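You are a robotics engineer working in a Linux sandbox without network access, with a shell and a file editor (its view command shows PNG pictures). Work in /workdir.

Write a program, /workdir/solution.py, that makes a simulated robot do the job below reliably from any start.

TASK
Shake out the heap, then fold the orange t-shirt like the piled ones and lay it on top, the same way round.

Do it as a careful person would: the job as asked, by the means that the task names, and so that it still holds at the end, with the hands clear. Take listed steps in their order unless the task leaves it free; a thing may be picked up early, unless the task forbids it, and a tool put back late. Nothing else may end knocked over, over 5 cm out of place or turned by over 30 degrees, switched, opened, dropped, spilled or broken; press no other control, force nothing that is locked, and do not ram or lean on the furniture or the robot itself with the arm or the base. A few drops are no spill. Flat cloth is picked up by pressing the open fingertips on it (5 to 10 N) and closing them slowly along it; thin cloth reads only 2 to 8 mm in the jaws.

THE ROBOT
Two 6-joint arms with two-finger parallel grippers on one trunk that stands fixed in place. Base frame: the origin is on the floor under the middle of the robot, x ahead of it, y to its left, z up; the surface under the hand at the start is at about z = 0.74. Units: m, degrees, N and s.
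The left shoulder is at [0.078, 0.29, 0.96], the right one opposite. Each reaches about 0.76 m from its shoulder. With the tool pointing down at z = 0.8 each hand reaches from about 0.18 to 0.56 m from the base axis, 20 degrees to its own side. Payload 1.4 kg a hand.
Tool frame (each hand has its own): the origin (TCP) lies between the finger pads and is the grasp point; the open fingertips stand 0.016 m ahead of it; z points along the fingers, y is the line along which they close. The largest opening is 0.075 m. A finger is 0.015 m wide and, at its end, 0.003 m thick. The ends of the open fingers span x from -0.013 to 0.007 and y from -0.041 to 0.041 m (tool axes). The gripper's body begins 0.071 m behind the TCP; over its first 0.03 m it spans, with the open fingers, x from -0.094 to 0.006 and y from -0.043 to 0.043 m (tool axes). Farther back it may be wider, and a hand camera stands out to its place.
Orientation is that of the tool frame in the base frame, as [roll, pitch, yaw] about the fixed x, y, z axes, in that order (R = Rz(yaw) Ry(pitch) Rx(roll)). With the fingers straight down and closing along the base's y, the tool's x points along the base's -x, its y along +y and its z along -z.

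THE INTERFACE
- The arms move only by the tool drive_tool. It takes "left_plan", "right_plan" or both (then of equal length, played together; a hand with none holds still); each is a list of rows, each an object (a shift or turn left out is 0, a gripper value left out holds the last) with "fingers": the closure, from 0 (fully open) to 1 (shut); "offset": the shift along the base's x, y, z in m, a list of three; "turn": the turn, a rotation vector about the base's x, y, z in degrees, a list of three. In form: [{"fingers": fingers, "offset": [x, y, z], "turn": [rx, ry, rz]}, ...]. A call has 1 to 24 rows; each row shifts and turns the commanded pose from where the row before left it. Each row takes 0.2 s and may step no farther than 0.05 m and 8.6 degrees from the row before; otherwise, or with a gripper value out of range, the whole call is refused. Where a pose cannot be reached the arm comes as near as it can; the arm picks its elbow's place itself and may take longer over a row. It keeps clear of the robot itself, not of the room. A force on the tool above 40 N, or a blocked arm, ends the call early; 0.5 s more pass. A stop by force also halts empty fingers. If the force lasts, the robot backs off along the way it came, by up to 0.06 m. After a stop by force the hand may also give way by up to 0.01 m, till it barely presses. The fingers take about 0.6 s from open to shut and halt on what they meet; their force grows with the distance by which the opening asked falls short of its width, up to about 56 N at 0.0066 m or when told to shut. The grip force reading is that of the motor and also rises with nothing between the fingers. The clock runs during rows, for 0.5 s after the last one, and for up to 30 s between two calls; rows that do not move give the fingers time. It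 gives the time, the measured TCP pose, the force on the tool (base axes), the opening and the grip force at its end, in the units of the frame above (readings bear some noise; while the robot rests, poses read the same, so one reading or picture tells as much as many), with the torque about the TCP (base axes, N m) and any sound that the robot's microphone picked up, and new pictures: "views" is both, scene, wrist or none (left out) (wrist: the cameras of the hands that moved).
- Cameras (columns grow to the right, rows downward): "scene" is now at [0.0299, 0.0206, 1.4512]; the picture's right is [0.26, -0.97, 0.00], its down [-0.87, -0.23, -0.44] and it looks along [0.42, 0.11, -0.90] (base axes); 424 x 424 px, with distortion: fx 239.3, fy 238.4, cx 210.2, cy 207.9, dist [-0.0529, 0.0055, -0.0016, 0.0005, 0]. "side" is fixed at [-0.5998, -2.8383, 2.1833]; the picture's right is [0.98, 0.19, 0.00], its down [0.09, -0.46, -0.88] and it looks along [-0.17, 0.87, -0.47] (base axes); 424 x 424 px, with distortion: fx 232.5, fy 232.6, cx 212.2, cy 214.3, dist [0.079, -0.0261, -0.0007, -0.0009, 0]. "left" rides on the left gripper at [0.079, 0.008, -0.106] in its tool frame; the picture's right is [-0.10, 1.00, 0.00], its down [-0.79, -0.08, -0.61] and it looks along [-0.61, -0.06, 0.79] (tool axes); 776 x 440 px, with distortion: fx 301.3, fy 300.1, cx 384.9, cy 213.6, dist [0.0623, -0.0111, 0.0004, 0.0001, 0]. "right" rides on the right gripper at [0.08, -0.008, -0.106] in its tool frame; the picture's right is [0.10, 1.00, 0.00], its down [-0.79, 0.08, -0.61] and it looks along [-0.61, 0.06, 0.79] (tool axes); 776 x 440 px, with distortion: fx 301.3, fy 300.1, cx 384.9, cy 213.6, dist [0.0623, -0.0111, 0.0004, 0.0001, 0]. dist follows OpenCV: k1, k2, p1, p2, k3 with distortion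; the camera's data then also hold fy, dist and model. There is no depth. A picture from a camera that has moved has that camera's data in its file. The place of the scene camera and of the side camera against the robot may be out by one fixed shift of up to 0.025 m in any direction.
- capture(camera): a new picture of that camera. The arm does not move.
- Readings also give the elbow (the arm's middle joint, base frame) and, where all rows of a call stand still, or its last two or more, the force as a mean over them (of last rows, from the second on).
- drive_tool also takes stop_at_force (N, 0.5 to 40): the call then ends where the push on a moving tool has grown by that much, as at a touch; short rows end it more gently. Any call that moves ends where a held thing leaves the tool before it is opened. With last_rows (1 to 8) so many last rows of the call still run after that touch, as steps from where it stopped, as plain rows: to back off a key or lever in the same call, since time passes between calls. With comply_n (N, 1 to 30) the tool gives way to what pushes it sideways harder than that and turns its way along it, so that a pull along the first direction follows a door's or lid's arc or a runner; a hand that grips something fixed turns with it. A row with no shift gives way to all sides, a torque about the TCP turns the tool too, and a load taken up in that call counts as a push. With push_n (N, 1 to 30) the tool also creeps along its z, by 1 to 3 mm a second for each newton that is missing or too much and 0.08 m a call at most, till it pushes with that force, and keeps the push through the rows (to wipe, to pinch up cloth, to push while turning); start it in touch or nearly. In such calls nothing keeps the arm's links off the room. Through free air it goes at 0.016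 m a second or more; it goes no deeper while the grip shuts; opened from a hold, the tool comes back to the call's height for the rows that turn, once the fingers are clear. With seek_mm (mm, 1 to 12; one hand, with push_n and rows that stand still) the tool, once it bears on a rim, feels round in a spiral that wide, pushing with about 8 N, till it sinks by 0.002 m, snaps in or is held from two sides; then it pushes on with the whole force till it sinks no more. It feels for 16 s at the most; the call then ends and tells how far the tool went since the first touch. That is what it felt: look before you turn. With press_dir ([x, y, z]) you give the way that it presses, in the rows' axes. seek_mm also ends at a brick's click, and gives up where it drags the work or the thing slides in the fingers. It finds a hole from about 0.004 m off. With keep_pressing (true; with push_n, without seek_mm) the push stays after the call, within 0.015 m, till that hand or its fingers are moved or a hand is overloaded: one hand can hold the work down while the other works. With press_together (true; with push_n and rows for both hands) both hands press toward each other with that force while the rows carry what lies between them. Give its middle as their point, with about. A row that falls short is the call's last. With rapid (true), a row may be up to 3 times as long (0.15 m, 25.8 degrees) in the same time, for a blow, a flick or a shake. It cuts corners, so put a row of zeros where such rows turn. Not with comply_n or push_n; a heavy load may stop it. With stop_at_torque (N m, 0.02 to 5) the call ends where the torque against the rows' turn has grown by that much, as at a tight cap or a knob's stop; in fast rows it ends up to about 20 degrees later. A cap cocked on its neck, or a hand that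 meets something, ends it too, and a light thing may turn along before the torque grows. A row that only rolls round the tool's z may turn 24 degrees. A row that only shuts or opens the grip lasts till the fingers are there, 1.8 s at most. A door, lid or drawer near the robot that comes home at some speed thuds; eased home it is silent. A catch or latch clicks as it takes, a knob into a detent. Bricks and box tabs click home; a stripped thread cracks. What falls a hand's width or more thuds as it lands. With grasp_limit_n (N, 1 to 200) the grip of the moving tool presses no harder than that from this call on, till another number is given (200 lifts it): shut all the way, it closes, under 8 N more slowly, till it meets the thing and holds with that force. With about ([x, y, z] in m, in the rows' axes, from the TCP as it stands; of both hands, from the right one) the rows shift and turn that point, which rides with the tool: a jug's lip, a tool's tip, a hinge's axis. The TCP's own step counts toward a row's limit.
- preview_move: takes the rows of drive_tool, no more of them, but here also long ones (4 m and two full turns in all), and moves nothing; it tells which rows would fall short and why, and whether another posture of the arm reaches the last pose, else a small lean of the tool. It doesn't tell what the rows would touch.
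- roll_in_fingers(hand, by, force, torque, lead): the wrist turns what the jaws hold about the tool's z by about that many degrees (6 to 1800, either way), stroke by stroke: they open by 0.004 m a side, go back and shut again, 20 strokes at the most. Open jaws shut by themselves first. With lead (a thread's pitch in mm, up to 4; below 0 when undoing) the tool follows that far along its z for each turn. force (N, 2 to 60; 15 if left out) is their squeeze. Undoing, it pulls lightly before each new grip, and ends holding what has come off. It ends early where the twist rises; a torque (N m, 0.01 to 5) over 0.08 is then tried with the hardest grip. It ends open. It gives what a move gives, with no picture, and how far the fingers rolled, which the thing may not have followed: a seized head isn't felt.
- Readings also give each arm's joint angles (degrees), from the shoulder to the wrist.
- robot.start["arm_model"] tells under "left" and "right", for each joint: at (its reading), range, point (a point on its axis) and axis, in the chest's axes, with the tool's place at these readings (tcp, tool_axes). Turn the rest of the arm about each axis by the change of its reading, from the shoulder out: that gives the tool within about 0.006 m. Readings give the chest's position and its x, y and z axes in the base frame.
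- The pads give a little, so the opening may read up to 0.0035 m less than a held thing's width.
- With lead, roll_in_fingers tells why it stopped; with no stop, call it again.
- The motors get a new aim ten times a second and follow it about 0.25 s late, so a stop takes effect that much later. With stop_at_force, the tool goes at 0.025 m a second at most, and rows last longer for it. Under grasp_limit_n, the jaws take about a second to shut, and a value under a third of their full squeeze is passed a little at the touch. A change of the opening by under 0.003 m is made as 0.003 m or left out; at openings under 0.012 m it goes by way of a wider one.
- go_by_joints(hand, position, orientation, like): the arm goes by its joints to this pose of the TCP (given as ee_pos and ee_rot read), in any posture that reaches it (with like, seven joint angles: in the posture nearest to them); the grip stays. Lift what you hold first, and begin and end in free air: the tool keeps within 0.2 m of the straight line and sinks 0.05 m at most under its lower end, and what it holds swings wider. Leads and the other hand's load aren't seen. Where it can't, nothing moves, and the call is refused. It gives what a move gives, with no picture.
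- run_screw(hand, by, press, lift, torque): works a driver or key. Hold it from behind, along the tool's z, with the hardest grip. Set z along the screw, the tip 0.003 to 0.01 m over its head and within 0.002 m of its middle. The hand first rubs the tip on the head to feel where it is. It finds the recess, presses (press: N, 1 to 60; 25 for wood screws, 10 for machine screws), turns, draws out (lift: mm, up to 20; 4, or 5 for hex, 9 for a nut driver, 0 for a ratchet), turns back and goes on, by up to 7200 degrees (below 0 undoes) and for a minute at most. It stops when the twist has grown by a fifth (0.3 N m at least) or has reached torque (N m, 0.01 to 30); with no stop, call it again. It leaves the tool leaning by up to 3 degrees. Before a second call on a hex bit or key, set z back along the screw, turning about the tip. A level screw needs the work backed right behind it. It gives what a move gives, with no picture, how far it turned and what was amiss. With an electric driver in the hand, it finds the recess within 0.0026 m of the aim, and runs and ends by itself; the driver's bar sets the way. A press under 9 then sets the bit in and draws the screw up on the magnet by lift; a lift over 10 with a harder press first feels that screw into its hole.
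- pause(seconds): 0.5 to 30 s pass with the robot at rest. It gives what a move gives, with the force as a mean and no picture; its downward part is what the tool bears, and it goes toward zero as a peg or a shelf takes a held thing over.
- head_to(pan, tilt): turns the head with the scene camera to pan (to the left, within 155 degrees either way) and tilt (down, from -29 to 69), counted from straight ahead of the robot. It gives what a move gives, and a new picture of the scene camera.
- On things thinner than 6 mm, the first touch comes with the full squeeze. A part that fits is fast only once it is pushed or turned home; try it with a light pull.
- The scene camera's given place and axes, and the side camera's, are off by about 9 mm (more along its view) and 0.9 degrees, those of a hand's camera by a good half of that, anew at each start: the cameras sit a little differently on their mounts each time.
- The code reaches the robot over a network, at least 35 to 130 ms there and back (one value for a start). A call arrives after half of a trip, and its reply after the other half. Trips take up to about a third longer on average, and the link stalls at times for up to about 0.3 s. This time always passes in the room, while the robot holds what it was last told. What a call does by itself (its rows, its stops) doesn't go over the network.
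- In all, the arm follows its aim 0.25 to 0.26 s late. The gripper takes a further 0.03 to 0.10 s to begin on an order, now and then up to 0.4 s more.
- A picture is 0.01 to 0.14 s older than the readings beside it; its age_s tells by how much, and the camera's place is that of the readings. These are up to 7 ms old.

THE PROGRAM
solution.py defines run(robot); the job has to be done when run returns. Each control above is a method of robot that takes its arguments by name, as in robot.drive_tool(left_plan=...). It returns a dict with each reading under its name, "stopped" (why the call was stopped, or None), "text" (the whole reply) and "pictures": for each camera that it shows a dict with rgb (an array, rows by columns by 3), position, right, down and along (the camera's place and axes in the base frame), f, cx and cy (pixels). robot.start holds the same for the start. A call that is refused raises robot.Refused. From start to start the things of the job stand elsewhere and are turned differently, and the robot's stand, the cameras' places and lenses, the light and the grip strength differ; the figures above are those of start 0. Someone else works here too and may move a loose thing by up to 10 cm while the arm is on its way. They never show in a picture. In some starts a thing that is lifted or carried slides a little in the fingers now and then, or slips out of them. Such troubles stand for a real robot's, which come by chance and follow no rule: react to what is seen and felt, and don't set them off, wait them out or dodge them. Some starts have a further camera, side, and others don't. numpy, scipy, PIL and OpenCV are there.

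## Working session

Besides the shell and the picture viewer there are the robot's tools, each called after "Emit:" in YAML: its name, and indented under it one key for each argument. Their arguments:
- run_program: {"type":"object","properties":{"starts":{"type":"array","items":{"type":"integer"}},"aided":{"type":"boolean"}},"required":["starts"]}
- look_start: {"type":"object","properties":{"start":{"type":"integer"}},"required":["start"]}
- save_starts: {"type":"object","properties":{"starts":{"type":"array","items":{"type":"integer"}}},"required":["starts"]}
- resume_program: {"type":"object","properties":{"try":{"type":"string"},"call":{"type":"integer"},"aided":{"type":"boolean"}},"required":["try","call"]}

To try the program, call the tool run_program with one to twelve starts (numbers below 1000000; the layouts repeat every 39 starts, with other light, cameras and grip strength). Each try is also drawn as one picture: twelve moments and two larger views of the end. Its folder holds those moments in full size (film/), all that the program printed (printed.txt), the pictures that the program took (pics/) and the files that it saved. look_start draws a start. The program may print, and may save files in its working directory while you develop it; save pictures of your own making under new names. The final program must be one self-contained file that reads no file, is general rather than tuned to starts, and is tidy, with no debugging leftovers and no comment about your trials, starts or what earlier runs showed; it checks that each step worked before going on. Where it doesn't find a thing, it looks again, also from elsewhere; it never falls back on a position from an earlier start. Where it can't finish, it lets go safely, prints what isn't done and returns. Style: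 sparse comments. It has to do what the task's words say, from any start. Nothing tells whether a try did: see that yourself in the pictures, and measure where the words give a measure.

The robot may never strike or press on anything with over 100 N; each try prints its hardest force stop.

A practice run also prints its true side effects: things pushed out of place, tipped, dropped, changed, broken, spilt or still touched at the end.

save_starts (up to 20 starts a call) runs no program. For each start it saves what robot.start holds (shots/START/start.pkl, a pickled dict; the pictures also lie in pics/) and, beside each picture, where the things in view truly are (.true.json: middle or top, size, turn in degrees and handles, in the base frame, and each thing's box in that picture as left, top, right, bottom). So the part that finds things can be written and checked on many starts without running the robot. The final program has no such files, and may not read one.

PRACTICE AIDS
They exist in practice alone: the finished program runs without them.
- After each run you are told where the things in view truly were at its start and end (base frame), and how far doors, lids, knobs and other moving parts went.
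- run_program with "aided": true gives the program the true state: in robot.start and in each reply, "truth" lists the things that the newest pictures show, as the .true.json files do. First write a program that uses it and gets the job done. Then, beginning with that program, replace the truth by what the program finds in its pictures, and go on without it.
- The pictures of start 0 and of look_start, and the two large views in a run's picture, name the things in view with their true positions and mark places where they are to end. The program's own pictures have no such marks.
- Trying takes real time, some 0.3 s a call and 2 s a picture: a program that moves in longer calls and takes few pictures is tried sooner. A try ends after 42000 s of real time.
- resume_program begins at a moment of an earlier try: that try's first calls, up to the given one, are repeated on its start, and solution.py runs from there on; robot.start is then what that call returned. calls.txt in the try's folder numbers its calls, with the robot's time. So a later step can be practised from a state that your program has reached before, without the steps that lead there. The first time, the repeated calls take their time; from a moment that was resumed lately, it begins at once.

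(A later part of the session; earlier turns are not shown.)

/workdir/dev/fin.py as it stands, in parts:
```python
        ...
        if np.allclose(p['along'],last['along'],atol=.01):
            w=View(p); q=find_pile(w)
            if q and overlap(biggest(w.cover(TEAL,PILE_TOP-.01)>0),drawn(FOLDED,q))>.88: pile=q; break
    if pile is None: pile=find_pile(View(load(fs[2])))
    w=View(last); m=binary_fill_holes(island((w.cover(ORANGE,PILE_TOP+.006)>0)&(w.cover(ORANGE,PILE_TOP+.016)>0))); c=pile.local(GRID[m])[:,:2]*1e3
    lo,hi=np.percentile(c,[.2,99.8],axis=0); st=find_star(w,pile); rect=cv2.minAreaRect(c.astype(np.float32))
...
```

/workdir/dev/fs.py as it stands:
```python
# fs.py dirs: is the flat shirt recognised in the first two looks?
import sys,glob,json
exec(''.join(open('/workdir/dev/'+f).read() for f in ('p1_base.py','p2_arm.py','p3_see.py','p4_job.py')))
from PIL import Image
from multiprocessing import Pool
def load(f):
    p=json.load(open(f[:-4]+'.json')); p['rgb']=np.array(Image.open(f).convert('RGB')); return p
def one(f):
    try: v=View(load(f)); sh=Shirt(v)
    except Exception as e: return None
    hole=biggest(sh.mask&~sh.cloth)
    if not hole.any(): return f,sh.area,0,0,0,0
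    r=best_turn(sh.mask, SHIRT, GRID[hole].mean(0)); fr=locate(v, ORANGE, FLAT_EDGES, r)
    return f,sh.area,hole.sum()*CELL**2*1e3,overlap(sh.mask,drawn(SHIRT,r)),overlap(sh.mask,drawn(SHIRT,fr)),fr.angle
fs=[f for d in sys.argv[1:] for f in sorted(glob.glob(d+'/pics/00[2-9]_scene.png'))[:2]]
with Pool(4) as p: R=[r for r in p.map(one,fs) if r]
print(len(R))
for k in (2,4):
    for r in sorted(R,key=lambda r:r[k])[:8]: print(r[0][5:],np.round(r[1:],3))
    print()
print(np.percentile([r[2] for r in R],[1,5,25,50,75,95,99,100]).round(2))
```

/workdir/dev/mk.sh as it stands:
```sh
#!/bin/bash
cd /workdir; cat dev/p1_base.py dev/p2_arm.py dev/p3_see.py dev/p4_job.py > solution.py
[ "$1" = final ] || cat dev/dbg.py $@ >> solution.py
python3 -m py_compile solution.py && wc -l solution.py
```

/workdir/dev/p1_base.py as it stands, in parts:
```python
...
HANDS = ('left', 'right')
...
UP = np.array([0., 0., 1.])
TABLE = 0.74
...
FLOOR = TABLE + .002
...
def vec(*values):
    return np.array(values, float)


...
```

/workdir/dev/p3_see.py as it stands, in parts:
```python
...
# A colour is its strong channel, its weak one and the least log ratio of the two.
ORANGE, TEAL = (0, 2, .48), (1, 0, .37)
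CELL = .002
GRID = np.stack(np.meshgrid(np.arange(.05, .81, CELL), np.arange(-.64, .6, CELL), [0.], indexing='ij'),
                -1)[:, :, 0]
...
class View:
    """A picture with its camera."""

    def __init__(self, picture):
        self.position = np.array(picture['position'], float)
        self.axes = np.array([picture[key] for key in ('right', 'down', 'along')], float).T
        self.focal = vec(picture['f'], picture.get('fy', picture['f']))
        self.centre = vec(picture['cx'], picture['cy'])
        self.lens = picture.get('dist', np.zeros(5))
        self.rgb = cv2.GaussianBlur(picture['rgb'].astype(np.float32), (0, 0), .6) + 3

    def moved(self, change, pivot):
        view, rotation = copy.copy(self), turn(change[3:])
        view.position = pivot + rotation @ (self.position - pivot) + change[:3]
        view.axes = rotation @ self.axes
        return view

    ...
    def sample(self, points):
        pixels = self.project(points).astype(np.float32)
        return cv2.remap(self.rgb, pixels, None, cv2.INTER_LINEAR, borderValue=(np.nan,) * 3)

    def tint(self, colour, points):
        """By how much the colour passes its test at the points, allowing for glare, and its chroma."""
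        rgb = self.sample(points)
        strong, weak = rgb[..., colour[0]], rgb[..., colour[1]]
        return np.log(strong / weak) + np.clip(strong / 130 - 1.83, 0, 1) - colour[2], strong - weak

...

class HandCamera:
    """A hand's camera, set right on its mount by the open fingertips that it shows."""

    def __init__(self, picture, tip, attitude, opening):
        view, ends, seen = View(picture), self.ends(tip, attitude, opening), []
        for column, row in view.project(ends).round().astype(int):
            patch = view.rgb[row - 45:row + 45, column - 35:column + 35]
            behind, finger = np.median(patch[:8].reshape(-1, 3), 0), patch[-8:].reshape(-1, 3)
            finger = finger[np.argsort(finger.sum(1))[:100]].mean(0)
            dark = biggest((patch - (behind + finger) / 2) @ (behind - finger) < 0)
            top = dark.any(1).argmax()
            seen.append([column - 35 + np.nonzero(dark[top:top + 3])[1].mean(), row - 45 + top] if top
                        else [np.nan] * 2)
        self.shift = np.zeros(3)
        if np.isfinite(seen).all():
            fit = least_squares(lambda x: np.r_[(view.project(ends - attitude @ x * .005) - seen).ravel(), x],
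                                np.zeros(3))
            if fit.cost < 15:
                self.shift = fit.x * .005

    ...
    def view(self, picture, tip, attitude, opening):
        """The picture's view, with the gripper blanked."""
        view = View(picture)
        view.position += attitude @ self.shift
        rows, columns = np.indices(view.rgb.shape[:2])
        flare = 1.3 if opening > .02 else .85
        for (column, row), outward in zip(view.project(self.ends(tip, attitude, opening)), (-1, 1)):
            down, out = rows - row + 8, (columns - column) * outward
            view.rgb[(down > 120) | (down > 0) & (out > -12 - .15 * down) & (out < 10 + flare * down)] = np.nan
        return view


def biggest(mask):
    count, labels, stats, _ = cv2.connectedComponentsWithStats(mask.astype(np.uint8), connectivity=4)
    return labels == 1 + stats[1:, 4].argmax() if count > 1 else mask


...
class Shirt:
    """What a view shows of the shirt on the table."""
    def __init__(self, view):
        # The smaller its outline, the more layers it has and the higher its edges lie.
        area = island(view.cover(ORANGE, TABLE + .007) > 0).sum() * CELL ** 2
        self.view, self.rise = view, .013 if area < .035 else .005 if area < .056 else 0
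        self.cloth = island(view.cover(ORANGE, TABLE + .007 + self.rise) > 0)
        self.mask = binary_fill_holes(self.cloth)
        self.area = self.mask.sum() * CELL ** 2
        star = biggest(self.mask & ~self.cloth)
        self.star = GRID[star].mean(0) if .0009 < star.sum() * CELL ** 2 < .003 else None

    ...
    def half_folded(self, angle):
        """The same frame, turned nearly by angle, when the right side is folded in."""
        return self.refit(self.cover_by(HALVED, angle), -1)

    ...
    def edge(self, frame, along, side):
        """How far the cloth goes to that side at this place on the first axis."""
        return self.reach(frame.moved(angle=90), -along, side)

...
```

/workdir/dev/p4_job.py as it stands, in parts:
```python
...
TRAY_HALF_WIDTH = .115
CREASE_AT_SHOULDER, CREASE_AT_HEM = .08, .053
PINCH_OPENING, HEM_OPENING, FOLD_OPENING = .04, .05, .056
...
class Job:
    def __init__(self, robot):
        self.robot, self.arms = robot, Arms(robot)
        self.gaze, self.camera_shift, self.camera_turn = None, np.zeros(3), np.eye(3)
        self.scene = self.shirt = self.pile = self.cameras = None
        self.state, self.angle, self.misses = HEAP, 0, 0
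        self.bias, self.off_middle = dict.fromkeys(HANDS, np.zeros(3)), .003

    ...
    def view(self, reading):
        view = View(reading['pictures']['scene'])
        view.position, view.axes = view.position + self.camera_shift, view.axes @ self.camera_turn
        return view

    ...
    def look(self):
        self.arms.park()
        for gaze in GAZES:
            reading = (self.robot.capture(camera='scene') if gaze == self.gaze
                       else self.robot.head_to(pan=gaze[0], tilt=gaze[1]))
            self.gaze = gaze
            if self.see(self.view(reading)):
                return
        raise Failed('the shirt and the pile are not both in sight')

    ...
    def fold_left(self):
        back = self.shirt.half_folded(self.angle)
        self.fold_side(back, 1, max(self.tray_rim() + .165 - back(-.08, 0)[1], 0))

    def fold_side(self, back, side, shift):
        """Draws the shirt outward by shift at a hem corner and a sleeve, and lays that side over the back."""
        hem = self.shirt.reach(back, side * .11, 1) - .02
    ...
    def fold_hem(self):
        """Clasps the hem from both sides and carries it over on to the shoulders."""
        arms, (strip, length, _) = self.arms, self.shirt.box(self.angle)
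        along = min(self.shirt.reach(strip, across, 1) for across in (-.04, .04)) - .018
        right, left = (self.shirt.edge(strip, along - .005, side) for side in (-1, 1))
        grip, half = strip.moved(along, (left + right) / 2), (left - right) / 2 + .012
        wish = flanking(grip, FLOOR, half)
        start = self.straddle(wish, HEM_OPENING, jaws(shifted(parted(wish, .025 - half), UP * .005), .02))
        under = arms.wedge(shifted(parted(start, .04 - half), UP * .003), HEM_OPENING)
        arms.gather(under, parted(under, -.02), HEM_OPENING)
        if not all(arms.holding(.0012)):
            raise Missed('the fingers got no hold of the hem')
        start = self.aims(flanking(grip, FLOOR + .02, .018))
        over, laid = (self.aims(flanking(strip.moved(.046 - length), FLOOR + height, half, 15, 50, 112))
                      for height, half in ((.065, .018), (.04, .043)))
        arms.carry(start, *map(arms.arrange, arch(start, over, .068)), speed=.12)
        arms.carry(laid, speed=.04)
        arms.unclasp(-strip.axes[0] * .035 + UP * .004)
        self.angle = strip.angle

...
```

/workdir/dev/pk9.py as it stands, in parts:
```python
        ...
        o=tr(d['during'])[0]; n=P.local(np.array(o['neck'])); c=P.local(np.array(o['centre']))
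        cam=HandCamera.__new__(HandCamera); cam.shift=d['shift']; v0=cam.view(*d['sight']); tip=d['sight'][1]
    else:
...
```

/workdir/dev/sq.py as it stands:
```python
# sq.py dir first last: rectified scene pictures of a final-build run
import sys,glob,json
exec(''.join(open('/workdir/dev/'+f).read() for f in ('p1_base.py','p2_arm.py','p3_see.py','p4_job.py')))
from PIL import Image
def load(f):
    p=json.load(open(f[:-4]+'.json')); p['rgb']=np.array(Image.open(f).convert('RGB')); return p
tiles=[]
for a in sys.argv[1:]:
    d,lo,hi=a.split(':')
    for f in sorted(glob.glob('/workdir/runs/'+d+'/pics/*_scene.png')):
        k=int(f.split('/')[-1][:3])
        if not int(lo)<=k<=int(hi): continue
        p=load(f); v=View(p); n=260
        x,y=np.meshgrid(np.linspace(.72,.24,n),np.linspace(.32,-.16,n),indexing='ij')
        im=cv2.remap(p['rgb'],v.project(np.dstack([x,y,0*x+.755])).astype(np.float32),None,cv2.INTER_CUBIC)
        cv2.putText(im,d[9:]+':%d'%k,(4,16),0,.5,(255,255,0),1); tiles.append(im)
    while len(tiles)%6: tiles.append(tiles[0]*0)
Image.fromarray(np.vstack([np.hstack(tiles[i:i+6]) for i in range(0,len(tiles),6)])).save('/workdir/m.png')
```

```bash
cd /workdir; cat > /tmp/c.py <<'E'
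import sys,glob,json
exec(''.join(open('/workdir/dev/'+f).read() for f in ('p1_base.py','p2_arm.py','p3_see.py','p4_job.py')))
from PIL import Image
from multiprocessing import Pool
def load(f):
    p=json.load(open(f[:-4]+'.json')); p['rgb']=np.array(Image.open(f).convert('RGB')); return p
def one(f):
    try: v=View(load(f)); sh=Shirt(v)
    except Exception as e: return None
    hole=biggest(sh.mask&~sh.cloth)
    if not sh.cloth.any(): return f,0,0,0,0,0,0,0
    t=v.tint(ORANGE,GRID+UP*.747)[0]; d=distance_transform_edt(~sh.mask); rgb=v.sample(GRID+UP*.747)
    ring=(d>8)&(d<25)&(rgb[...,1]>90)
    tt=v.tint(TEAL,GRID+UP*.794)[0]; top=biggest(np.nan_to_num(tt)>0)
    return f,sh.area,hole.sum()*CELL**2*1e3,np.median(t[sh.cloth]),np.nanmin(t[sh.mask]),np.nanmedian(t[ring]),np.nanmedian(tt[top]),top.sum()*CELL**2
fs=sorted(glob.glob('runs/*/pics/002_scene.png'))+sorted(glob.glob('shots/*/pics/*scene.png'))
with Pool(4) as p: R=[r for r in p.map(one,fs) if r]
print(len(R),'area star tint min-tint table teal tealarea')
for k,s in ((2,-1),(3,1),(4,-1),(5,-1),(6,1)):
    for r in sorted(R,key=lambda r:s*np.nan_to_num(r[k]))[:4]: print(r[0],np.round(r[1:],3))
    print()
E
python /tmp/c.py 2>&1 | grep -v Warn; ls shots | wc -l; du -sh runs
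```

```text
128 area star tint min-tint table teal tealarea
runs/065_start436/pics/002_scene.png [ 0.096  2.864  0.277 -0.605 -0.69   0.271  0.027]
runs/064_start37/pics/002_scene.png [ 0.108  2.512  0.441 -0.401 -0.488  0.196  0.028]
shots/120/pics/000_scene.png [ 0.082  2.496  0.417 -0.48  -0.562  0.231  0.026]
runs/062_start284/pics/002_scene.png [ 0.098  2.484  0.404 -0.468 -0.551  0.19   0.026]

runs/065_start436/pics/002_scene.png [ 0.096  2.864  0.277 -0.605 -0.69   0.271  0.027]
runs/062_start284/pics/002_scene.png [ 0.098  2.484  0.404 -0.468 -0.551  0.19   0.026]
shots/120/pics/000_scene.png [ 0.082  2.496  0.417 -0.48  -0.562  0.231  0.026]
runs/062_start277/pics/002_scene.png [ 0.097  2.372  0.422 -0.49  -0.534  0.219  0.025]

shots/122/pics/000_scene.png [ 0.087  0.     0.554  0.    -0.414  0.157  0.027]
shots/78/pics/000_scene.png [ 0.079  0.     0.497  0.    -0.493  0.193  0.026]
shots/15/pics/000_scene.png [ 0.074  0.     0.475  0.    -0.521  0.212  0.026]
shots/54/pics/000_scene.png [ 0.073  0.     0.58   0.    -0.418  0.177  0.025]

runs/063_start323/pics/002_scene.png [ 0.105  1.104  0.797 -0.147 -0.194  0.044  0.019]
runs/064_start34/pics/002_scene.png [ 0.108  1.652  0.676 -0.27  -0.306  0.076  0.022]
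runs/065_start428/pics/002_scene.png [ 0.099  1.52   0.659 -0.287 -0.307  0.076  0.021]
shots/9/pics/000_scene.png [ 0.093  1.608  0.667 -0.267 -0.328  0.139  0.024]

runs/063_start323/pics/002_scene.png [ 0.105  1.104  0.797 -0.147 -0.194  0.044  0.019]
runs/064_start34/pics/002_scene.png [ 0.108  1.652  0.676 -0.27  -0.306  0.076  0.022]
runs/065_start428/pics/002_scene.png [ 0.099  1.52   0.659 -0.287 -0.307  0.076  0.021]
runs/062_start290/pics/002_scene.png [ 0.103  1.928  0.578 -0.262 -0.379  0.098  0.022]

80
3.1G	runs
```

```bash
cd /workdir; cat > /tmp/c2.py <<'E'
import sys,glob,json,pickle
exec(''.join(open('/workdir/dev/'+f).read() for f in ('p1_base.py','p2_arm.py','p3_see.py','p4_job.py')))
from PIL import Image
from multiprocessing import Pool
def load(f):
    p=json.load(open(f[:-4]+'.json')); p['rgb']=np.array(Image.open(f).convert('RGB')); return p
def one(f):
    v=View(load(f)); rgb=v.sample(GRID[100:330:2,70:520:2]+UP*TABLE).reshape(-1,3); rgb=rgb[np.isfinite(rgb).all(1)]
    pale=rgb[rgb.min(1)>.6*rgb.max(1)]; pale=pale[pale.sum(1)>.6*np.percentile(pale.sum(1),80)]
    o=rgb[np.log(rgb[:,0]/rgb[:,2])>.55]; t=rgb[(np.log(rgb[:,1]/rgb[:,0])>.33)&(rgb[:,1]>.85*rgb[:,2])]
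    a=v.rgb.reshape(-1,3)[::7]; g=a[(a.min(1)>.6*a.max(1))&(a.max(1)<250)]
    m=lambda x: np.median(np.log(x/x[:,1:2]),0)[[0,2]].tolist()+[np.median(x[:,1])] if len(x)>200 else [np.nan]*3
    return m(pale)+m(o)+m(t)+m(g)
out={}
with Pool(4) as p:
  for k,pat in dict(scene='runs/*/pics/002_scene.png',s0='*s/*/pics/000_scene.png',l0='*s/*/pics/000_left.png',r0='*s/*/pics/000_right.png',l3='runs/*/pics/003_left.png',r3='runs/*/pics/003_right.png').items():
    fs=sorted(glob.glob(pat)); out[k]=fs,np.array(p.map(one,fs))
pickle.dump(out,open('/tmp/c2.pkl','wb'))
np.set_printoptions(linewidth=170,suppress=True,precision=2)
for k,(fs,R) in out.items():
    print(k,len(R),'mean',np.nanmean(R,0)); print('      std ',np.nanstd(R,0))
    o=R[:,3]-R[:,4]; t=-R[:,6]
    for nm,i in (('table',0),('grey',9)):
        ro=o-(R[:,i]-R[:,i+1]); rt=t+R[:,i]
        print('   by',nm,'orange %.3f -> %.3f [%.2f %.2f] teal %.3f -> %.3f [%.2f %.2f]'%(np.nanstd(o),np.nanstd(ro),np.nanmin(ro),np.nanmax(ro),np.nanstd(t),np.nanstd(rt),np.nanmin(rt),np.nanmax(rt)))
E
python /tmp/c2.py 2>&1 | grep -v "Warn\|nanvar\|return\|print("
```

```text
scene 48 mean [ -0.1   -0.13 149.75   0.41  -0.6  128.55  -0.52  -0.01 148.79  -0.     0.   127.  ]
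      std  [ 0.04  0.04 16.72  0.04  0.05 13.87  0.04  0.04 18.81  0.04  0.04 14.2 ]
   by table orange 0.083 -> 0.023 [0.94 1.04] teal 0.042 -> 0.008 [0.40 0.44]
   by grey orange 0.083 -> 0.015 [0.99 1.06] teal 0.042 -> 0.010 [0.49 0.54]
s0 128 mean [ -0.09  -0.12 148.95   0.42  -0.6  115.68  -0.53  -0.02 137.01  -0.    -0.   114.2 ]
      std  [ 0.04  0.05 28.79  0.04  0.04 14.99  0.04  0.04 23.55  0.04  0.04 12.53]
   by table orange 0.072 -> 0.025 [0.83 1.06] teal 0.037 -> 0.034 [0.38 0.56]
   by grey orange 0.072 -> 0.022 [0.86 1.06] teal 0.037 -> 0.016 [0.41 0.55]
l0 128 mean [ -0.1   -0.13 145.13   0.41  -0.59 121.11  -0.45  -0.01 133.79  -0.08  -0.11 134.16]
      std  [ 0.04  0.04 16.88  0.04  0.04 13.62  0.03  0.04 18.39  0.04  0.04 16.13]
   by table orange 0.076 -> 0.023 [0.92 1.04] teal 0.035 -> 0.027 [0.20 0.37]
   by grey orange 0.076 -> 0.022 [0.93 1.03] teal 0.035 -> 0.032 [0.21 0.41]
r0 128 mean [ -0.1   -0.13 146.79   0.41  -0.57 124.68  -0.5   -0.02 146.76  -0.09  -0.08 127.6 ]
      std  [ 0.03  0.04 17.69  0.03  0.05 15.26  0.03  0.04 20.3   0.03  0.04 16.81]
   by table orange 0.072 -> 0.026 [0.88 1.03] teal 0.032 -> 0.016 [0.37 0.45]
   by grey orange 0.072 -> 0.034 [0.91 1.06] teal 0.032 -> 0.017 [0.37 0.46]
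l3 48 mean [ -0.1   -0.12 142.95   0.41  -0.57 115.95  -0.51  -0.04  81.45  -0.08  -0.11 133.47]
      std  [ 0.04  0.04 19.6   0.04  0.04 12.71  0.    0.    0.    0.04  0.04 17.43]
   by table orange 0.074 -> 0.032 [0.88 1.03] teal 0.000 -> 0.000 [0.42 0.42]
   by grey orange 0.074 -> 0.028 [0.85 1.00] teal 0.000 -> 0.000 [0.45 0.45]
r3 48 mean [ -0.11  -0.11 150.37   0.38  -0.46 121.07  -0.55  -0.01 148.55  -0.1   -0.07 136.8 ]
      std  [ 0.03  0.03 20.29  0.03  0.05 15.3   0.03  0.03 21.13  0.03  0.04 17.75]
   by table orange 0.071 -> 0.042 [0.74 0.93] teal 0.029 -> 0.008 [0.42 0.47]
   by grey orange 0.071 -> 0.049 [0.75 0.96] teal 0.029 -> 0.010 [0.43 0.47]
```

```bash
cd /workdir; python - <<'E'
def rep(s,a,b):
    assert s.count(a)==1,a; return s.replace(a,b)
p='dev/p3_see.py'; s=open(p).read()
s=rep(s,"ORANGE, TEAL = (0, 2, .48), (1, 0, .37)\n","ORANGE, TEAL = (0, 2, .48), (1, 0, .37)\nTABLE_COLOUR = vec(.9, 1, .885)\n")
s=rep(s,"    def __init__(self, picture):\n","    def __init__(self, picture, cast=1.):\n")
s=rep(s,"        self.rgb = cv2.GaussianBlur(picture['rgb'].astype(np.float32), (0, 0), .6) + 3\n",
"""        rgb = np.where(picture['rgb'] < 252, picture['rgb'] / cast, 255).clip(0, 255)
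        self.rgb = cv2.GaussianBlur(rgb.astype(np.float32), (0, 0), .6) + 3
""")
s=rep(s,"class HandCamera:\n",'''def colour_cast(picture):
    """The gains of the camera's three channels, going by the pale table top."""
    rgb = View(picture).sample(GRID[100:330, 70:520] + UP * TABLE).reshape(-1, 3)
    pale = rgb[rgb.min(1) > np.maximum(.6 * rgb.max(1), 75)]
    return np.clip(np.median(pale / pale[:, 1:2], 0) / TABLE_COLOUR, .85, 1.18) if len(pale) > 5000 else 1.


class HandCamera:
''')
s=rep(s,"        self.shift = np.zeros(3)\n        if np.isfinite","        self.shift, self.cast = np.zeros(3), colour_cast(picture)\n        if np.isfinite")
s=rep(s,"        view = View(picture)\n        view.position +=","        view = View(picture, self.cast)\n        view.position +=")
s=rep(s,"CELL ** 2 < .003 else None","CELL ** 2 < .004 else None")
open(p,'w').write(s)
p='dev/p4_job.py'; s=open(p).read()
s=rep(s,"self.gaze, self.camera_shift, self.camera_turn = None, np.zeros(3), np.eye(3)","self.gaze, self.cast, self.camera_shift, self.camera_turn = None, 1., np.zeros(3), np.eye(3)")
s=rep(s,"view = View(reading['pictures']['scene'])","view = View(reading['pictures']['scene'], self.cast)")
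s=rep(s,"            self.gaze = gaze\n","            self.gaze, self.cast = gaze, colour_cast(reading['pictures']['scene'])\n")
s=rep(s,".08, .053",".08, .057")
s=rep(s,"""        back = self.shirt.half_folded(self.angle)
""","""        back = self.shirt.half_folded(self.angle)
        # Where the right side has gone in too far at the hem, the left one goes in less.
        lack = np.clip(self.shirt.edge(back, .18, -1) + CREASE_AT_HEM - .003, 0, .01)
        back = back.moved(-.08, 0, np.degrees(lack / .26)).moved(.08)
""")
s=rep(s,"strip.moved(.046 - length), FLOOR","strip.moved(.046 - length, .004), FLOOR")
open(p,'w').write(s)
E
sed -i 's/try: v=View(load(f)); sh=Shirt(v)/try: p=load(f); v=View(p,colour_cast(p)); sh=Shirt(v)/; s/+sorted(glob.glob(.shots.*$//' /tmp/c.py dev/fs.py; python /tmp/c.py 2>&1 | grep -v Warn; cat > /tmp/c3.py <<'E'
import sys,glob,json,time
exec(''.join(open('/workdir/dev/'+f).read() for f in ('p1_base.py','p2_arm.py','p3_see.py','p4_job.py')))
from PIL import Image
def load(f):
    p=json.load(open(f[:-4]+'.json')); p['rgb']=np.array(Image.open(f).convert('RGB')); return p
D=[];N=[]
for d in sorted(glob.glob('runs/06[2-5]*')):
    fs=sorted(glob.glob(d+'/pics/*scene.png')); D.append(np.log(colour_cast(load(fs[1]))/colour_cast(load(fs[-1]))))
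    N.append([np.size(colour_cast(load(d+'/pics/003_%s.png'%h))) for h in HANDS])
print(np.abs(D).max(0),np.min(N,0))
E
python /tmp/c3.py; cat dev/dry.py | head -40
```

```text
48 area star tint min-tint table teal tealarea
runs/065_start431/pics/002_scene.png [ 0.108  2.364  0.474 -0.324 -0.461  0.149  0.025]
runs/065_start429/pics/002_scene.png [ 0.109  2.328  0.473 -0.321 -0.467  0.135  0.027]
runs/063_start322/pics/002_scene.png [ 0.106  2.292  0.494 -0.311 -0.465  0.16   0.027]
runs/063_start315/pics/002_scene.png [ 0.109  2.28   0.502 -0.379 -0.447  0.151  0.026]

runs/065_start429/pics/002_scene.png [ 0.109  2.328  0.473 -0.321 -0.467  0.135  0.027]
runs/065_start431/pics/002_scene.png [ 0.108  2.364  0.474 -0.324 -0.461  0.149  0.025]
runs/064_start36/pics/002_scene.png [ 0.103  2.216  0.487 -0.381 -0.458  0.161  0.025]
runs/062_start284/pics/002_scene.png [ 0.1    2.132  0.489 -0.297 -0.465  0.148  0.024]

runs/062_start296/pics/002_scene.png [ 0.104  1.928  0.575 -0.219 -0.379  0.161  0.025]
runs/065_start435/pics/002_scene.png [ 0.105  2.068  0.52  -0.231 -0.421  0.161  0.026]
runs/063_start318/pics/002_scene.png [ 0.1    1.96   0.526 -0.246 -0.423  0.163  0.024]
runs/065_start433/pics/002_scene.png [ 0.103  2.028  0.54  -0.249 -0.42   0.154  0.024]

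runs/062_start296/pics/002_scene.png [ 0.104  1.928  0.575 -0.219 -0.379  0.161  0.025]
runs/063_start324/pics/002_scene.png [ 0.105  1.952  0.581 -0.334 -0.385  0.167  0.025]
runs/062_start246/pics/002_scene.png [ 0.102  1.972  0.55  -0.343 -0.399  0.165  0.024]
runs/065_start421/pics/002_scene.png [ 0.109  2.072  0.547 -0.325 -0.404  0.157  0.026]

runs/065_start429/pics/002_scene.png [ 0.109  2.328  0.473 -0.321 -0.467  0.135  0.027]
runs/063_start312/pics/002_scene.png [ 0.099  2.     0.525 -0.312 -0.429  0.141  0.025]
runs/064_start408/pics/002_scene.png [ 0.108  2.252  0.494 -0.265 -0.461  0.147  0.026]
runs/064_start37/pics/002_scene.png [ 0.109  2.22   0.5   -0.281 -0.431  0.147  0.026]

[0.01388627 0.         0.03887616] [3 3]
import sys,os,pickle,json,numpy as np,traceback
from scipy.spatial.transform import Rotation as Rot
exec(''.join(open(f'/workdir/dev/{n}.py').read() for n in('p1_base','p2_arm','p3_see','p4_job')))
def tf(T):
    o=[t for t in T if 'orange' in t['name']][0]; c=np.array(o['own_corners']); hem=c[:2].mean(0); d=o['neck']-hem; a=np.degrees(np.arctan2(d[1],d[0]))
    p=[t for t in T if 'teal' in t['name']][0]
    return Frame(*hem[:2],a).moved(.219),Frame(*p['centre'][:2],p['yaw']+90)
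Job.standing=lambda s,h:(vec(*s.wish[h][0][:2],s.arms.pose(h)[0][2]),s.wish[h][1])
d0=Job.set_down
def sd(s,w,*a): r=d0x(s,w,*a); s.bias=dict.fromkeys(HANDS,np.zeros(3)); return r
def d0x(s,w,*a): s.wish={h:(p[0]*vec(1,1,0)+UP*(.743+abs(p[1][2,1])*a[0]/2),p[1]) for h,p in w.items()}; return d0(s,w,*a)
Job.set_down=sd
class Fake:
    class Refused(Exception): pass
    def __init__(s,n):
        s.start=pickle.load(open(f'/workdir/shots/{n%39}/start.pkl','rb'))
        s.truth=json.load(open(f'/workdir/shots/{n%39}/pics/000_scene.true.json'))['things']
        s.r=dict(s.start,stopped=None,text=''); s.stats={}; s.pile=None
        s.p={h:np.array(s.r[h+'_ee_pos']) for h in HANDS}
        s.R={h:Rot.from_euler('xyz',s.r[h+'_ee_rot'],degrees=True) for h in s.p}
    def drive_tool(s,left_plan=None,right_plan=None,rapid=False,**k):
        s.r=dict(s.r); st=traceback.extract_stack(); fr=[f for f in st if f.filename=='<string>']
        tag='%s:%d>%s'%(fr[0].name,fr[0].lineno,fr[1].name if len(fr)>2 else '')
        for i in range(len(left_plan or right_plan)):
            A={}
            for h,pl in(('left',left_plan),('right',right_plan)):
                if pl:
                    row=pl[i]; m=3 if rapid else 1
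                    if np.linalg.norm(row['offset'])>.05*m or np.linalg.norm(row['turn'])>8.6*m: print('REFUSED',tag,row)
                    s.p[h]=s.p[h]+row['offset']; s.R[h]=Rot.from_rotvec(row['turn'],degrees=True)*s.R[h]
                    if 'fingers' in row: s.r[h+'_finger_gap']=round(max(.007,.075*(1-row['fingers'])),4)
                R=s.R[h].as_matrix(); tip=s.p[h]+TIP*R[:,2]; A[h]=a=Posture(h,tip,R)
                tr=a.clearance
                s.note(tag,'slack'+h[0],a.slack,-2); s.note(tag,'trunk'+h[0],tr*1e3,4)
                if 'travel' in [f.name for f in fr]: s.note(tag,'z'+h[0],(tip[2]-(.82 if np.linalg.norm(s.pile.local(tip)[:2])<.16 else .75))*1e3,8)
                p=s.p[h].copy(); p[2]=max(p[2],.743-.016*R[2,2])
                s.r[h+'_ee_pos']=p.tolist(); s.r[h+'_ee_rot']=s.R[h].as_euler('xyz',degrees=True).tolist(); s.r[h+'_force']=[0,0,7]
            if os.environ.get('V') and min(a.slack for a in A.values())<-2: print(tag,{h:(s.p[h].round(3),a.joints.round()) for h,a in A.items() if a.slack<-2})
            s.note(tag,'gap',gaps(A['left'].balls[None],A['right'].balls[None])[0,0]*1e3,25)
        s.r['time']+=.5+.2*len(left_plan or right_plan)
```

```bash
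cd /workdir; sed -i "s/cam.shift=d\['shift'\];/cam.shift=d['shift']; cam.cast=1.;/" dev/pk*.py; timeout 500 python dev/dry.py 7 9 10 2>&1 | tail -12 | cut -c1-220; for p in 2_arm 3_see 4_job; do cp dev/p$p.py dev/p${p%_*}_066.py; done; dev/mk.sh final; awk 'length>120' solution.py | wc -l; python -m pyflakes solution.py 2>&1 | head
```

```text
7 t 202 {}
9 t 203 {}
10 t 202 {}
1319 solution.py
0
python3.13: No module named pyflakes
```

Emit:
run_program:
  starts: [475,477,439,440,441,442,443,446,448,450,451,452]

```text
start 475: the program ran to its end; ended at 248 s after 101 calls; force stops 0; side effects: none; picture: runs/066_start475/film.png
truly, at the start (base frame, m): orange baby t-shirt middle [0.445, 0.087, 0.742], its own corners (two of the hem, then the upper outer ends) [[0.227, 0.146, 0.742], [0.325, -0.104, 0.744], [0.603, -0.075, 0.743], [0.45, 0.314, 0.743]], the middle of its top edge [0.595, 0.146, 0.742], 100% lying open; folded teal t-shirt middle [0.385, -0.342, 0.794], turned -74.0 degrees; folded blue t-shirt middle [0.389, -0.335, 0.774], turned -74.0 degrees; folded cream t-shirt middle [0.387, -0.339, 0.754], turned -75.0 degrees; clothes tray middle [0.386, -0.341, 0.746], turned -75.0 degrees
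truly, at the end (base frame, m): orange baby t-shirt middle [0.395, -0.336, 0.816], its own corners (two of the hem, then the upper outer ends) [[0.424, -0.285, 0.808], [0.455, -0.361, 0.813], [0.426, -0.341, 0.818], [0.434, -0.333, 0.805]], the middle of its top edge [0.474, -0.303, 0.779], 31% lying open; folded teal t-shirt middle [0.385, -0.342, 0.794], turned -74.0 degrees; folded blue t-shirt middle [0.389, -0.335, 0.774], turned -74.0 degrees; folded cream t-shirt middle [0.387, -0.339, 0.754], turned -75.0 degrees; clothes tray middle [0.386, -0.341, 0.746], turned -75.0 degrees

start 477: the program ran to its end; ended at 284 s after 114 calls; force stops 0; side effects: none; picture: runs/066_start477/film.png
truly, at the start (base frame, m): orange baby t-shirt middle [0.414, 0.087, 0.742], its own corners (two of the hem, then the upper outer ends) [[0.194, 0.138, 0.742], [0.301, -0.109, 0.744], [0.578, -0.07, 0.743], [0.412, 0.313, 0.743]], the middle of its top edge [0.562, 0.151, 0.742], 100% lying open; folded teal t-shirt middle [0.389, -0.307, 0.794], turned -104.0 degrees; folded blue t-shirt middle [0.391, -0.315, 0.774], turned -103.0 degrees; folded cream t-shirt middle [0.388, -0.317, 0.754], turned -105.0 degrees; clothes tray middle [0.39, -0.306, 0.746], turned -104.0 degrees
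truly, at the end (base frame, m): orange baby t-shirt middle [0.39, -0.307, 0.819], its own corners (two of the hem, then the upper outer ends) [[0.431, -0.297, 0.808], [0.429, -0.365, 0.818], [0.413, -0.314, 0.818], [0.428, -0.275, 0.806]], the middle of its top edge [0.48, -0.327, 0.793], 28% lying open; folded teal t-shirt middle [0.389, -0.307, 0.794], turned -104.0 degrees; folded blue t-shirt middle [0.391, -0.315, 0.774], turned -103.0 degrees; folded cream t-shirt middle [0.388, -0.317, 0.754], turned -105.0 degrees; clothes tray middle [0.39, -0.306, 0.746], turned -104.0 degrees

start 439: the program ran to its end; ended at 255 s after 105 calls; force stops 0; side effects: none; picture: runs/066_start439/film.png
truly, at the start (base frame, m): orange baby t-shirt middle [0.402, 0.195, 0.742], its own corners (two of the hem, then the upper outer ends) [[0.199, 0.295, 0.742], [0.248, 0.03, 0.744], [0.526, 0.005, 0.743], [0.451, 0.416, 0.743]], the middle of its top edge [0.561, 0.223, 0.742], 100% lying open; folded teal t-shirt middle [0.368, -0.249, 0.794], turned -89.0 degrees; folded blue t-shirt middle [0.373, -0.247, 0.774], turned -89.0 degrees; folded cream t-shirt middle [0.369, -0.251, 0.754], turned -90.0 degrees; clothes tray middle [0.369, -0.249, 0.746], turned -89.0 degrees
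truly, at the end (base frame, m): orange baby t-shirt middle [0.36, -0.252, 0.818], its own corners (two of the hem, then the upper outer ends) [[0.404, -0.198, 0.807], [0.413, -0.262, 0.808], [0.401, -0.233, 0.818], [0.369, -0.245, 0.81]], the middle of its top edge [0.455, -0.247, 0.805], 30% lying open; folded teal t-shirt middle [0.368, -0.249, 0.794], turned -89.0 degrees; folded blue t-shirt middle [0.373, -0.247, 0.774], turned -89.0 degrees; folded cream t-shirt middle [0.369, -0.251, 0.754], turned -90.0 degrees; clothes tray middle [0.369, -0.249, 0.746], turned -89.0 degrees

start 440: the program ran to its end; ended at 282 s after 112 calls; force stops 0; side effects: none; picture: runs/066_start440/film.png
truly, at the start (base frame, m): orange baby t-shirt middle [0.477, 0.036, 0.742], its own corners (two of the hem, then the upper outer ends) [[0.341, 0.217, 0.742], [0.265, -0.041, 0.744], [0.502, -0.189, 0.743], [0.621, 0.211, 0.743]], the middle of its top edge [0.632, -0.01, 0.742], 100% lying open; folded teal t-shirt middle [0.493, -0.383, 0.794], turned -81.0 degrees; folded blue t-shirt middle [0.497, -0.376, 0.774], turned -80.0 degrees; folded cream t-shirt middle [0.495, -0.379, 0.754], turned -81.0 degrees; clothes tray middle [0.494, -0.382, 0.746], turned -81.0 degrees
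truly, at the end (base frame, m): orange baby t-shirt middle [0.486, -0.379, 0.82], its own corners (two of the hem, then the upper outer ends) [[0.534, -0.333, 0.817], [0.549, -0.401, 0.813], [0.507, -0.378, 0.834], [0.487, -0.359, 0.82]], the middle of its top edge [0.58, -0.378, 0.806], 29% lying open; folded teal t-shirt middle [0.493, -0.383, 0.794], turned -81.0 degrees; folded blue t-shirt middle [0.497, -0.376, 0.774], turned -80.0 degrees; folded cream t-shirt middle [0.495, -0.379, 0.754], turned -81.0 degrees; clothes tray middle [0.494, -0.382, 0.746], turned -81.0 degrees

start 441: the program ran to its end; ended at 279 s after 110 calls; force stops 0; side effects: none; picture: runs/066_start441/film.png
truly, at the start (base frame, m): orange baby t-shirt middle [0.427, 0.252, 0.742], its own corners (two of the hem, then the upper outer ends) [[0.304, 0.442, 0.742], [0.21, 0.19, 0.744], [0.436, 0.025, 0.743], [0.583, 0.417, 0.743]], the middle of its top edge [0.578, 0.195, 0.742], 100% lying open; folded teal t-shirt middle [0.368, -0.177, 0.794], turned -100.0 degrees; folded blue t-shirt middle [0.371, -0.183, 0.774], turned -99.0 degrees; folded cream t-shirt middle [0.368, -0.186, 0.754], turned -101.0 degrees; clothes tray middle [0.369, -0.176, 0.746], turned -100.0 degrees
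truly, at the end (base frame, m): orange baby t-shirt middle [0.364, -0.177, 0.818], its own corners (two of the hem, then the upper outer ends) [[0.422, -0.159, 0.812], [0.432, -0.234, 0.811], [0.398, -0.136, 0.826], [0.364, -0.189, 0.809]], the middle of its top edge [0.456, -0.18, 0.803], 28% lying open

start 442: the program ran to its end; ended at 291 s after 115 calls; force stops 0; side effects: none; picture: runs/066_start442/film.png
truly, at the start (base frame, m): orange baby t-shirt middle [0.373, 0.141, 0.742], its own corners (two of the hem, then the upper outer ends) [[0.214, 0.301, 0.742], [0.173, 0.035, 0.744], [0.429, -0.079, 0.743], [0.492, 0.334, 0.743]], the middle of its top edge [0.533, 0.116, 0.742], 100% lying open; folded teal t-shirt middle [0.324, -0.296, 0.794], turned -63.0 degrees; folded blue t-shirt middle [0.325, -0.292, 0.774], turned -62.0 degrees; folded cream t-shirt middle [0.325, -0.295, 0.754], turned -64.0 degrees; clothes tray middle [0.325, -0.295, 0.746], turned -63.0 degrees
truly, at the end (base frame, m): orange baby t-shirt middle [0.314, -0.3, 0.82], its own corners (two of the hem, then the upper outer ends) [[0.367, -0.251, 0.816], [0.365, -0.26, 0.81], [0.309, -0.298, 0.822], [0.322, -0.295, 0.813]], the middle of its top edge [0.386, -0.271, 0.806], 25% lying open; folded teal t-shirt middle [0.324, -0.296, 0.794], turned -63.0 degrees; folded blue t-shirt middle [0.325, -0.292, 0.774], turned -62.0 degrees; folded cream t-shirt middle [0.324, -0.295, 0.754], turned -64.0 degrees; clothes tray middle [0.324, -0.295, 0.746], turned -63.0 degrees

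start 443: the program ran to its end; ended at 243 s after 98 calls; force stops 0; side effects: none; picture: runs/066_start443/film.png
truly, at the start (base frame, m): orange baby t-shirt middle [0.467, 0.064, 0.742], its own corners (two of the hem, then the upper outer ends) [[0.28, 0.192, 0.742], [0.289, -0.077, 0.744], [0.561, -0.142, 0.743], [0.547, 0.276, 0.743]], the middle of its top edge [0.627, 0.07, 0.742], 100% lying open; folded teal t-shirt middle [0.372, -0.405, 0.794], turned -64.0 degrees; folded blue t-shirt middle [0.374, -0.4, 0.774], turned -64.0 degrees; folded cream t-shirt middle [0.373, -0.403, 0.754], turned -65.0 degrees; clothes tray middle [0.373, -0.404, 0.746], turned -64.0 degrees
truly, at the end (base frame, m): orange baby t-shirt middle [0.368, -0.408, 0.818], its own corners (two of the hem, then the upper outer ends) [[0.382, -0.372, 0.806], [0.411, -0.421, 0.806], [0.388, -0.39, 0.82], [0.386, -0.386, 0.805]], the middle of its top edge [0.462, -0.37, 0.793], 32% lying open; folded teal t-shirt middle [0.372, -0.405, 0.794], turned -64.0 degrees; folded blue t-shirt middle [0.374, -0.4, 0.774], turned -64.0 degrees; folded cream t-shirt middle [0.373, -0.403, 0.754], turned -65.0 degrees; clothes tray middle [0.373, -0.404, 0.746], turned -64.0 degrees

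start 446: the program ran to its end; ended at 341 s after 132 calls; force stops 0; side effects: none; picture: runs/066_start446/film.png
truly, at the start (base frame, m): orange baby t-shirt middle [0.426, 0.028, 0.742], its own corners (two of the hem, then the upper outer ends) [[0.237, 0.154, 0.742], [0.25, -0.115, 0.744], [0.523, -0.177, 0.743], [0.503, 0.241, 0.743]], the middle of its top edge [0.586, 0.036, 0.742], 100% lying open; folded teal t-shirt middle [0.324, -0.377, 0.794], turned -72.0 degrees; folded blue t-shirt middle [0.327, -0.37, 0.774], turned -72.0 degrees; folded cream t-shirt middle [0.326, -0.374, 0.754], turned -73.0 degrees; clothes tray middle [0.325, -0.376, 0.746], turned -72.0 degrees
truly, at the end (base frame, m): orange baby t-shirt middle [0.512, 0.096, 0.749], its own corners (two of the hem, then the upper outer ends) [[0.373, 0.245, 0.742], [0.363, 0.027, 0.742], [0.568, 0.049, 0.741], [0.624, 0.244, 0.75]], the middle of its top edge [0.587, 0.034, 0.773], 66% lying open; folded teal t-shirt middle [0.324, -0.377, 0.794], turned -72.0 degrees; folded blue t-shirt middle [0.327, -0.37, 0.774], turned -72.0 degrees; folded cream t-shirt middle [0.326, -0.374, 0.754], turned -73.0 degrees; clothes tray middle [0.325, -0.376, 0.746], turned -72.0 degrees
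Not done: the shirt is not folded and on the pile (the step 'shake out' does not work)

start 448: the program ran to its end; ended at 276 s after 107 calls; force stops 0; side effects: none; picture: runs/066_start448/film.png
truly, at the start (base frame, m): orange baby t-shirt middle [0.421, 0.123, 0.742], its own corners (two of the hem, then the upper outer ends) [[0.221, 0.229, 0.742], [0.26, -0.037, 0.744], [0.538, -0.071, 0.743], [0.477, 0.342, 0.743]], the middle of its top edge [0.58, 0.146, 0.742], 100% lying open; folded teal t-shirt middle [0.409, -0.33, 0.794], turned -102.0 degrees; folded blue t-shirt middle [0.412, -0.338, 0.774], turned -101.0 degrees; folded cream t-shirt middle [0.408, -0.341, 0.754], turned -102.0 degrees; clothes tray middle [0.41, -0.33, 0.746], turned -102.0 degrees
truly, at the end (base frame, m): orange baby t-shirt middle [0.423, -0.332, 0.818], its own corners (two of the hem, then the upper outer ends) [[0.47, -0.313, 0.819], [0.46, -0.379, 0.812], [0.457, -0.326, 0.828], [0.448, -0.327, 0.817]], the middle of its top edge [0.502, -0.352, 0.785], 29% lying open; folded teal t-shirt middle [0.409, -0.33, 0.794], turned -102.0 degrees; folded blue t-shirt middle [0.412, -0.338, 0.774], turned -101.0 degrees; folded cream t-shirt middle [0.409, -0.341, 0.754], turned -102.0 degrees; clothes tray middle [0.41, -0.33, 0.746], turned -102.0 degrees

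start 450: the program ran to its end; ended at 259 s after 106 calls; force stops 0; side effects: none; picture: runs/066_start450/film.png
truly, at the start (base frame, m): orange baby t-shirt middle [0.433, 0.066, 0.742], its own corners (two of the hem, then the upper outer ends) [[0.226, 0.157, 0.742], [0.286, -0.106, 0.744], [0.565, -0.119, 0.743], [0.473, 0.289, 0.743]], the middle of its top edge [0.59, 0.101, 0.742], 100% lying open; folded teal t-shirt middle [0.357, -0.358, 0.794], turned -100.0 degrees; folded blue t-shirt middle [0.359, -0.365, 0.774], turned -100.0 degrees; folded cream t-shirt middle [0.356, -0.368, 0.754], turned -101.0 degrees; clothes tray middle [0.358, -0.358, 0.746], turned -100.0 degrees
truly, at the end (base frame, m): orange baby t-shirt middle [0.365, -0.359, 0.818], its own corners (two of the hem, then the upper outer ends) [[0.429, -0.336, 0.813], [0.419, -0.406, 0.807], [0.401, -0.357, 0.819], [0.391, -0.358, 0.809]], the middle of its top edge [0.449, -0.364, 0.796], 28% lying open; folded teal t-shirt middle [0.356, -0.358, 0.794], turned -101.0 degrees; folded blue t-shirt middle [0.359, -0.365, 0.774], turned -100.0 degrees; folded cream t-shirt middle [0.356, -0.368, 0.754], turned -101.0 degrees; clothes tray middle [0.358, -0.358, 0.746], turned -100.0 degrees

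start 451: the program ran to its end; ended at 289 s after 113 calls; force stops 0; side effects: none; picture: runs/066_start451/film.png
truly, at the start (base frame, m): orange baby t-shirt middle [0.397, 0.174, 0.742], its own corners (two of the hem, then the upper outer ends) [[0.238, 0.336, 0.742], [0.196, 0.07, 0.744], [0.45, -0.046, 0.743], [0.516, 0.367, 0.743]], the middle of its top edge [0.555, 0.149, 0.742], 100% lying open; folded teal t-shirt middle [0.386, -0.226, 0.794], turned -79.0 degrees; folded blue t-shirt middle [0.39, -0.219, 0.774], turned -78.0 degrees; folded cream t-shirt middle [0.388, -0.222, 0.754], turned -80.0 degrees; clothes tray middle [0.387, -0.225, 0.746], turned -79.0 degrees
truly, at the end (base frame, m): orange baby t-shirt middle [0.385, -0.231, 0.818], its own corners (two of the hem, then the upper outer ends) [[0.432, -0.18, 0.808], [0.446, -0.253, 0.808], [0.408, -0.22, 0.815], [0.396, -0.156, 0.82]], the middle of its top edge [0.481, -0.225, 0.796], 29% lying open; folded teal t-shirt middle [0.385, -0.228, 0.794], turned -79.0 degrees

start 452: the program ran to its end; ended at 263 s after 105 calls; force stops 0; side effects: none; picture: runs/066_start452/film.png
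truly, at the start (base frame, m): orange baby t-shirt middle [0.384, 0.219, 0.742], its own corners (two of the hem, then the upper outer ends) [[0.174, 0.303, 0.742], [0.243, 0.043, 0.744], [0.522, 0.039, 0.743], [0.416, 0.443, 0.743]], the middle of its top edge [0.54, 0.26, 0.742], 100% lying open; folded teal t-shirt middle [0.296, -0.242, 0.794], turned -81.0 degrees; folded blue t-shirt middle [0.3, -0.235, 0.774], turned -80.0 degrees; folded cream t-shirt middle [0.298, -0.239, 0.754], turned -81.0 degrees; clothes tray middle [0.296, -0.241, 0.746], turned -81.0 degrees
truly, at the end (base frame, m): orange baby t-shirt middle [0.286, -0.243, 0.817], its own corners (two of the hem, then the upper outer ends) [[0.337, -0.192, 0.813], [0.352, -0.279, 0.807], [0.307, -0.214, 0.823], [0.328, -0.252, 0.811]], the middle of its top edge [0.38, -0.22, 0.806], 31% lying open; folded teal t-shirt middle [0.295, -0.242, 0.794], turned -81.0 degrees; folded blue t-shirt middle [0.3, -0.235, 0.774], turned -80.0 degrees; folded cream t-shirt middle [0.298, -0.239, 0.754], turned -81.0 degrees; clothes tray middle [0.296, -0.241, 0.746], turned -81.0 degrees
```

```bash
cd /workdir; sed -i 's/w=View(p); q=/w=View(p,colour_cast(last)); q=/; s/w=View(last); m=/w=View(last,colour_cast(last)); m=/' dev/fin.py; python dev/fin.py 066 475 477 439 440 441 442 443 448 450 451 452; cp m.png m1.png; python dev/sq.py 066_start446:5:200
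```

```text
 475 beyond near -14 far   3 right   4 left  19 | size 165 x 181 (176 x 158) fill 0.87 turn   1 star [-0.  6.] 
 477 beyond near  -9 far  -8 right  -1 left  -5 | size 158 x 151 (176 x 158) fill 0.90 turn  -3 star [-11.   2.] 
 439 beyond near   2 far  -2 right   1 left   2 | size 175 x 161 (176 x 158) fill 0.92 turn   3 star [-28. -11.] 
 440 beyond near  -1 far  -7 right  -7 left   0 | size 168 x 151 (176 x 158) fill 0.90 turn  -3 star [-28.   0.] 
 441 beyond near  -4 far   2 right  -8 left   5 | size 174 x 156 (176 x 158) fill 0.86 turn   8 star [-22.  -1.] 
 442 beyond near   1 far -15 right -16 left -11 | size 162 x 131 (176 x 158) fill 0.91 turn   4 star [-39.  -4.] 
 443 beyond near   4 far   1 right  -1 left  -4 | size 181 x 153 (176 x 158) fill 0.91 turn   2 star [-13.  -9.] 
 448 beyond near -22 far  -2 right   8 left   6 | size 152 x 172 (176 x 158) fill 0.87 turn  -5 star [0. 0.] 
 450 beyond near -15 far  -5 right   0 left  11 | size 156 x 169 (176 x 158) fill 0.87 turn  -0 star [-15.   4.] 
 451 beyond near  -8 far   6 right  15 left  -3 | size 174 x 170 (176 x 158) fill 0.86 turn  -7 star [-20.  -6.] 
 452 beyond near   4 far   4 right   7 left  12 | size 184 x 178 (176 x 158) fill 0.89 turn  -0 star [-30.   4.] 
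```

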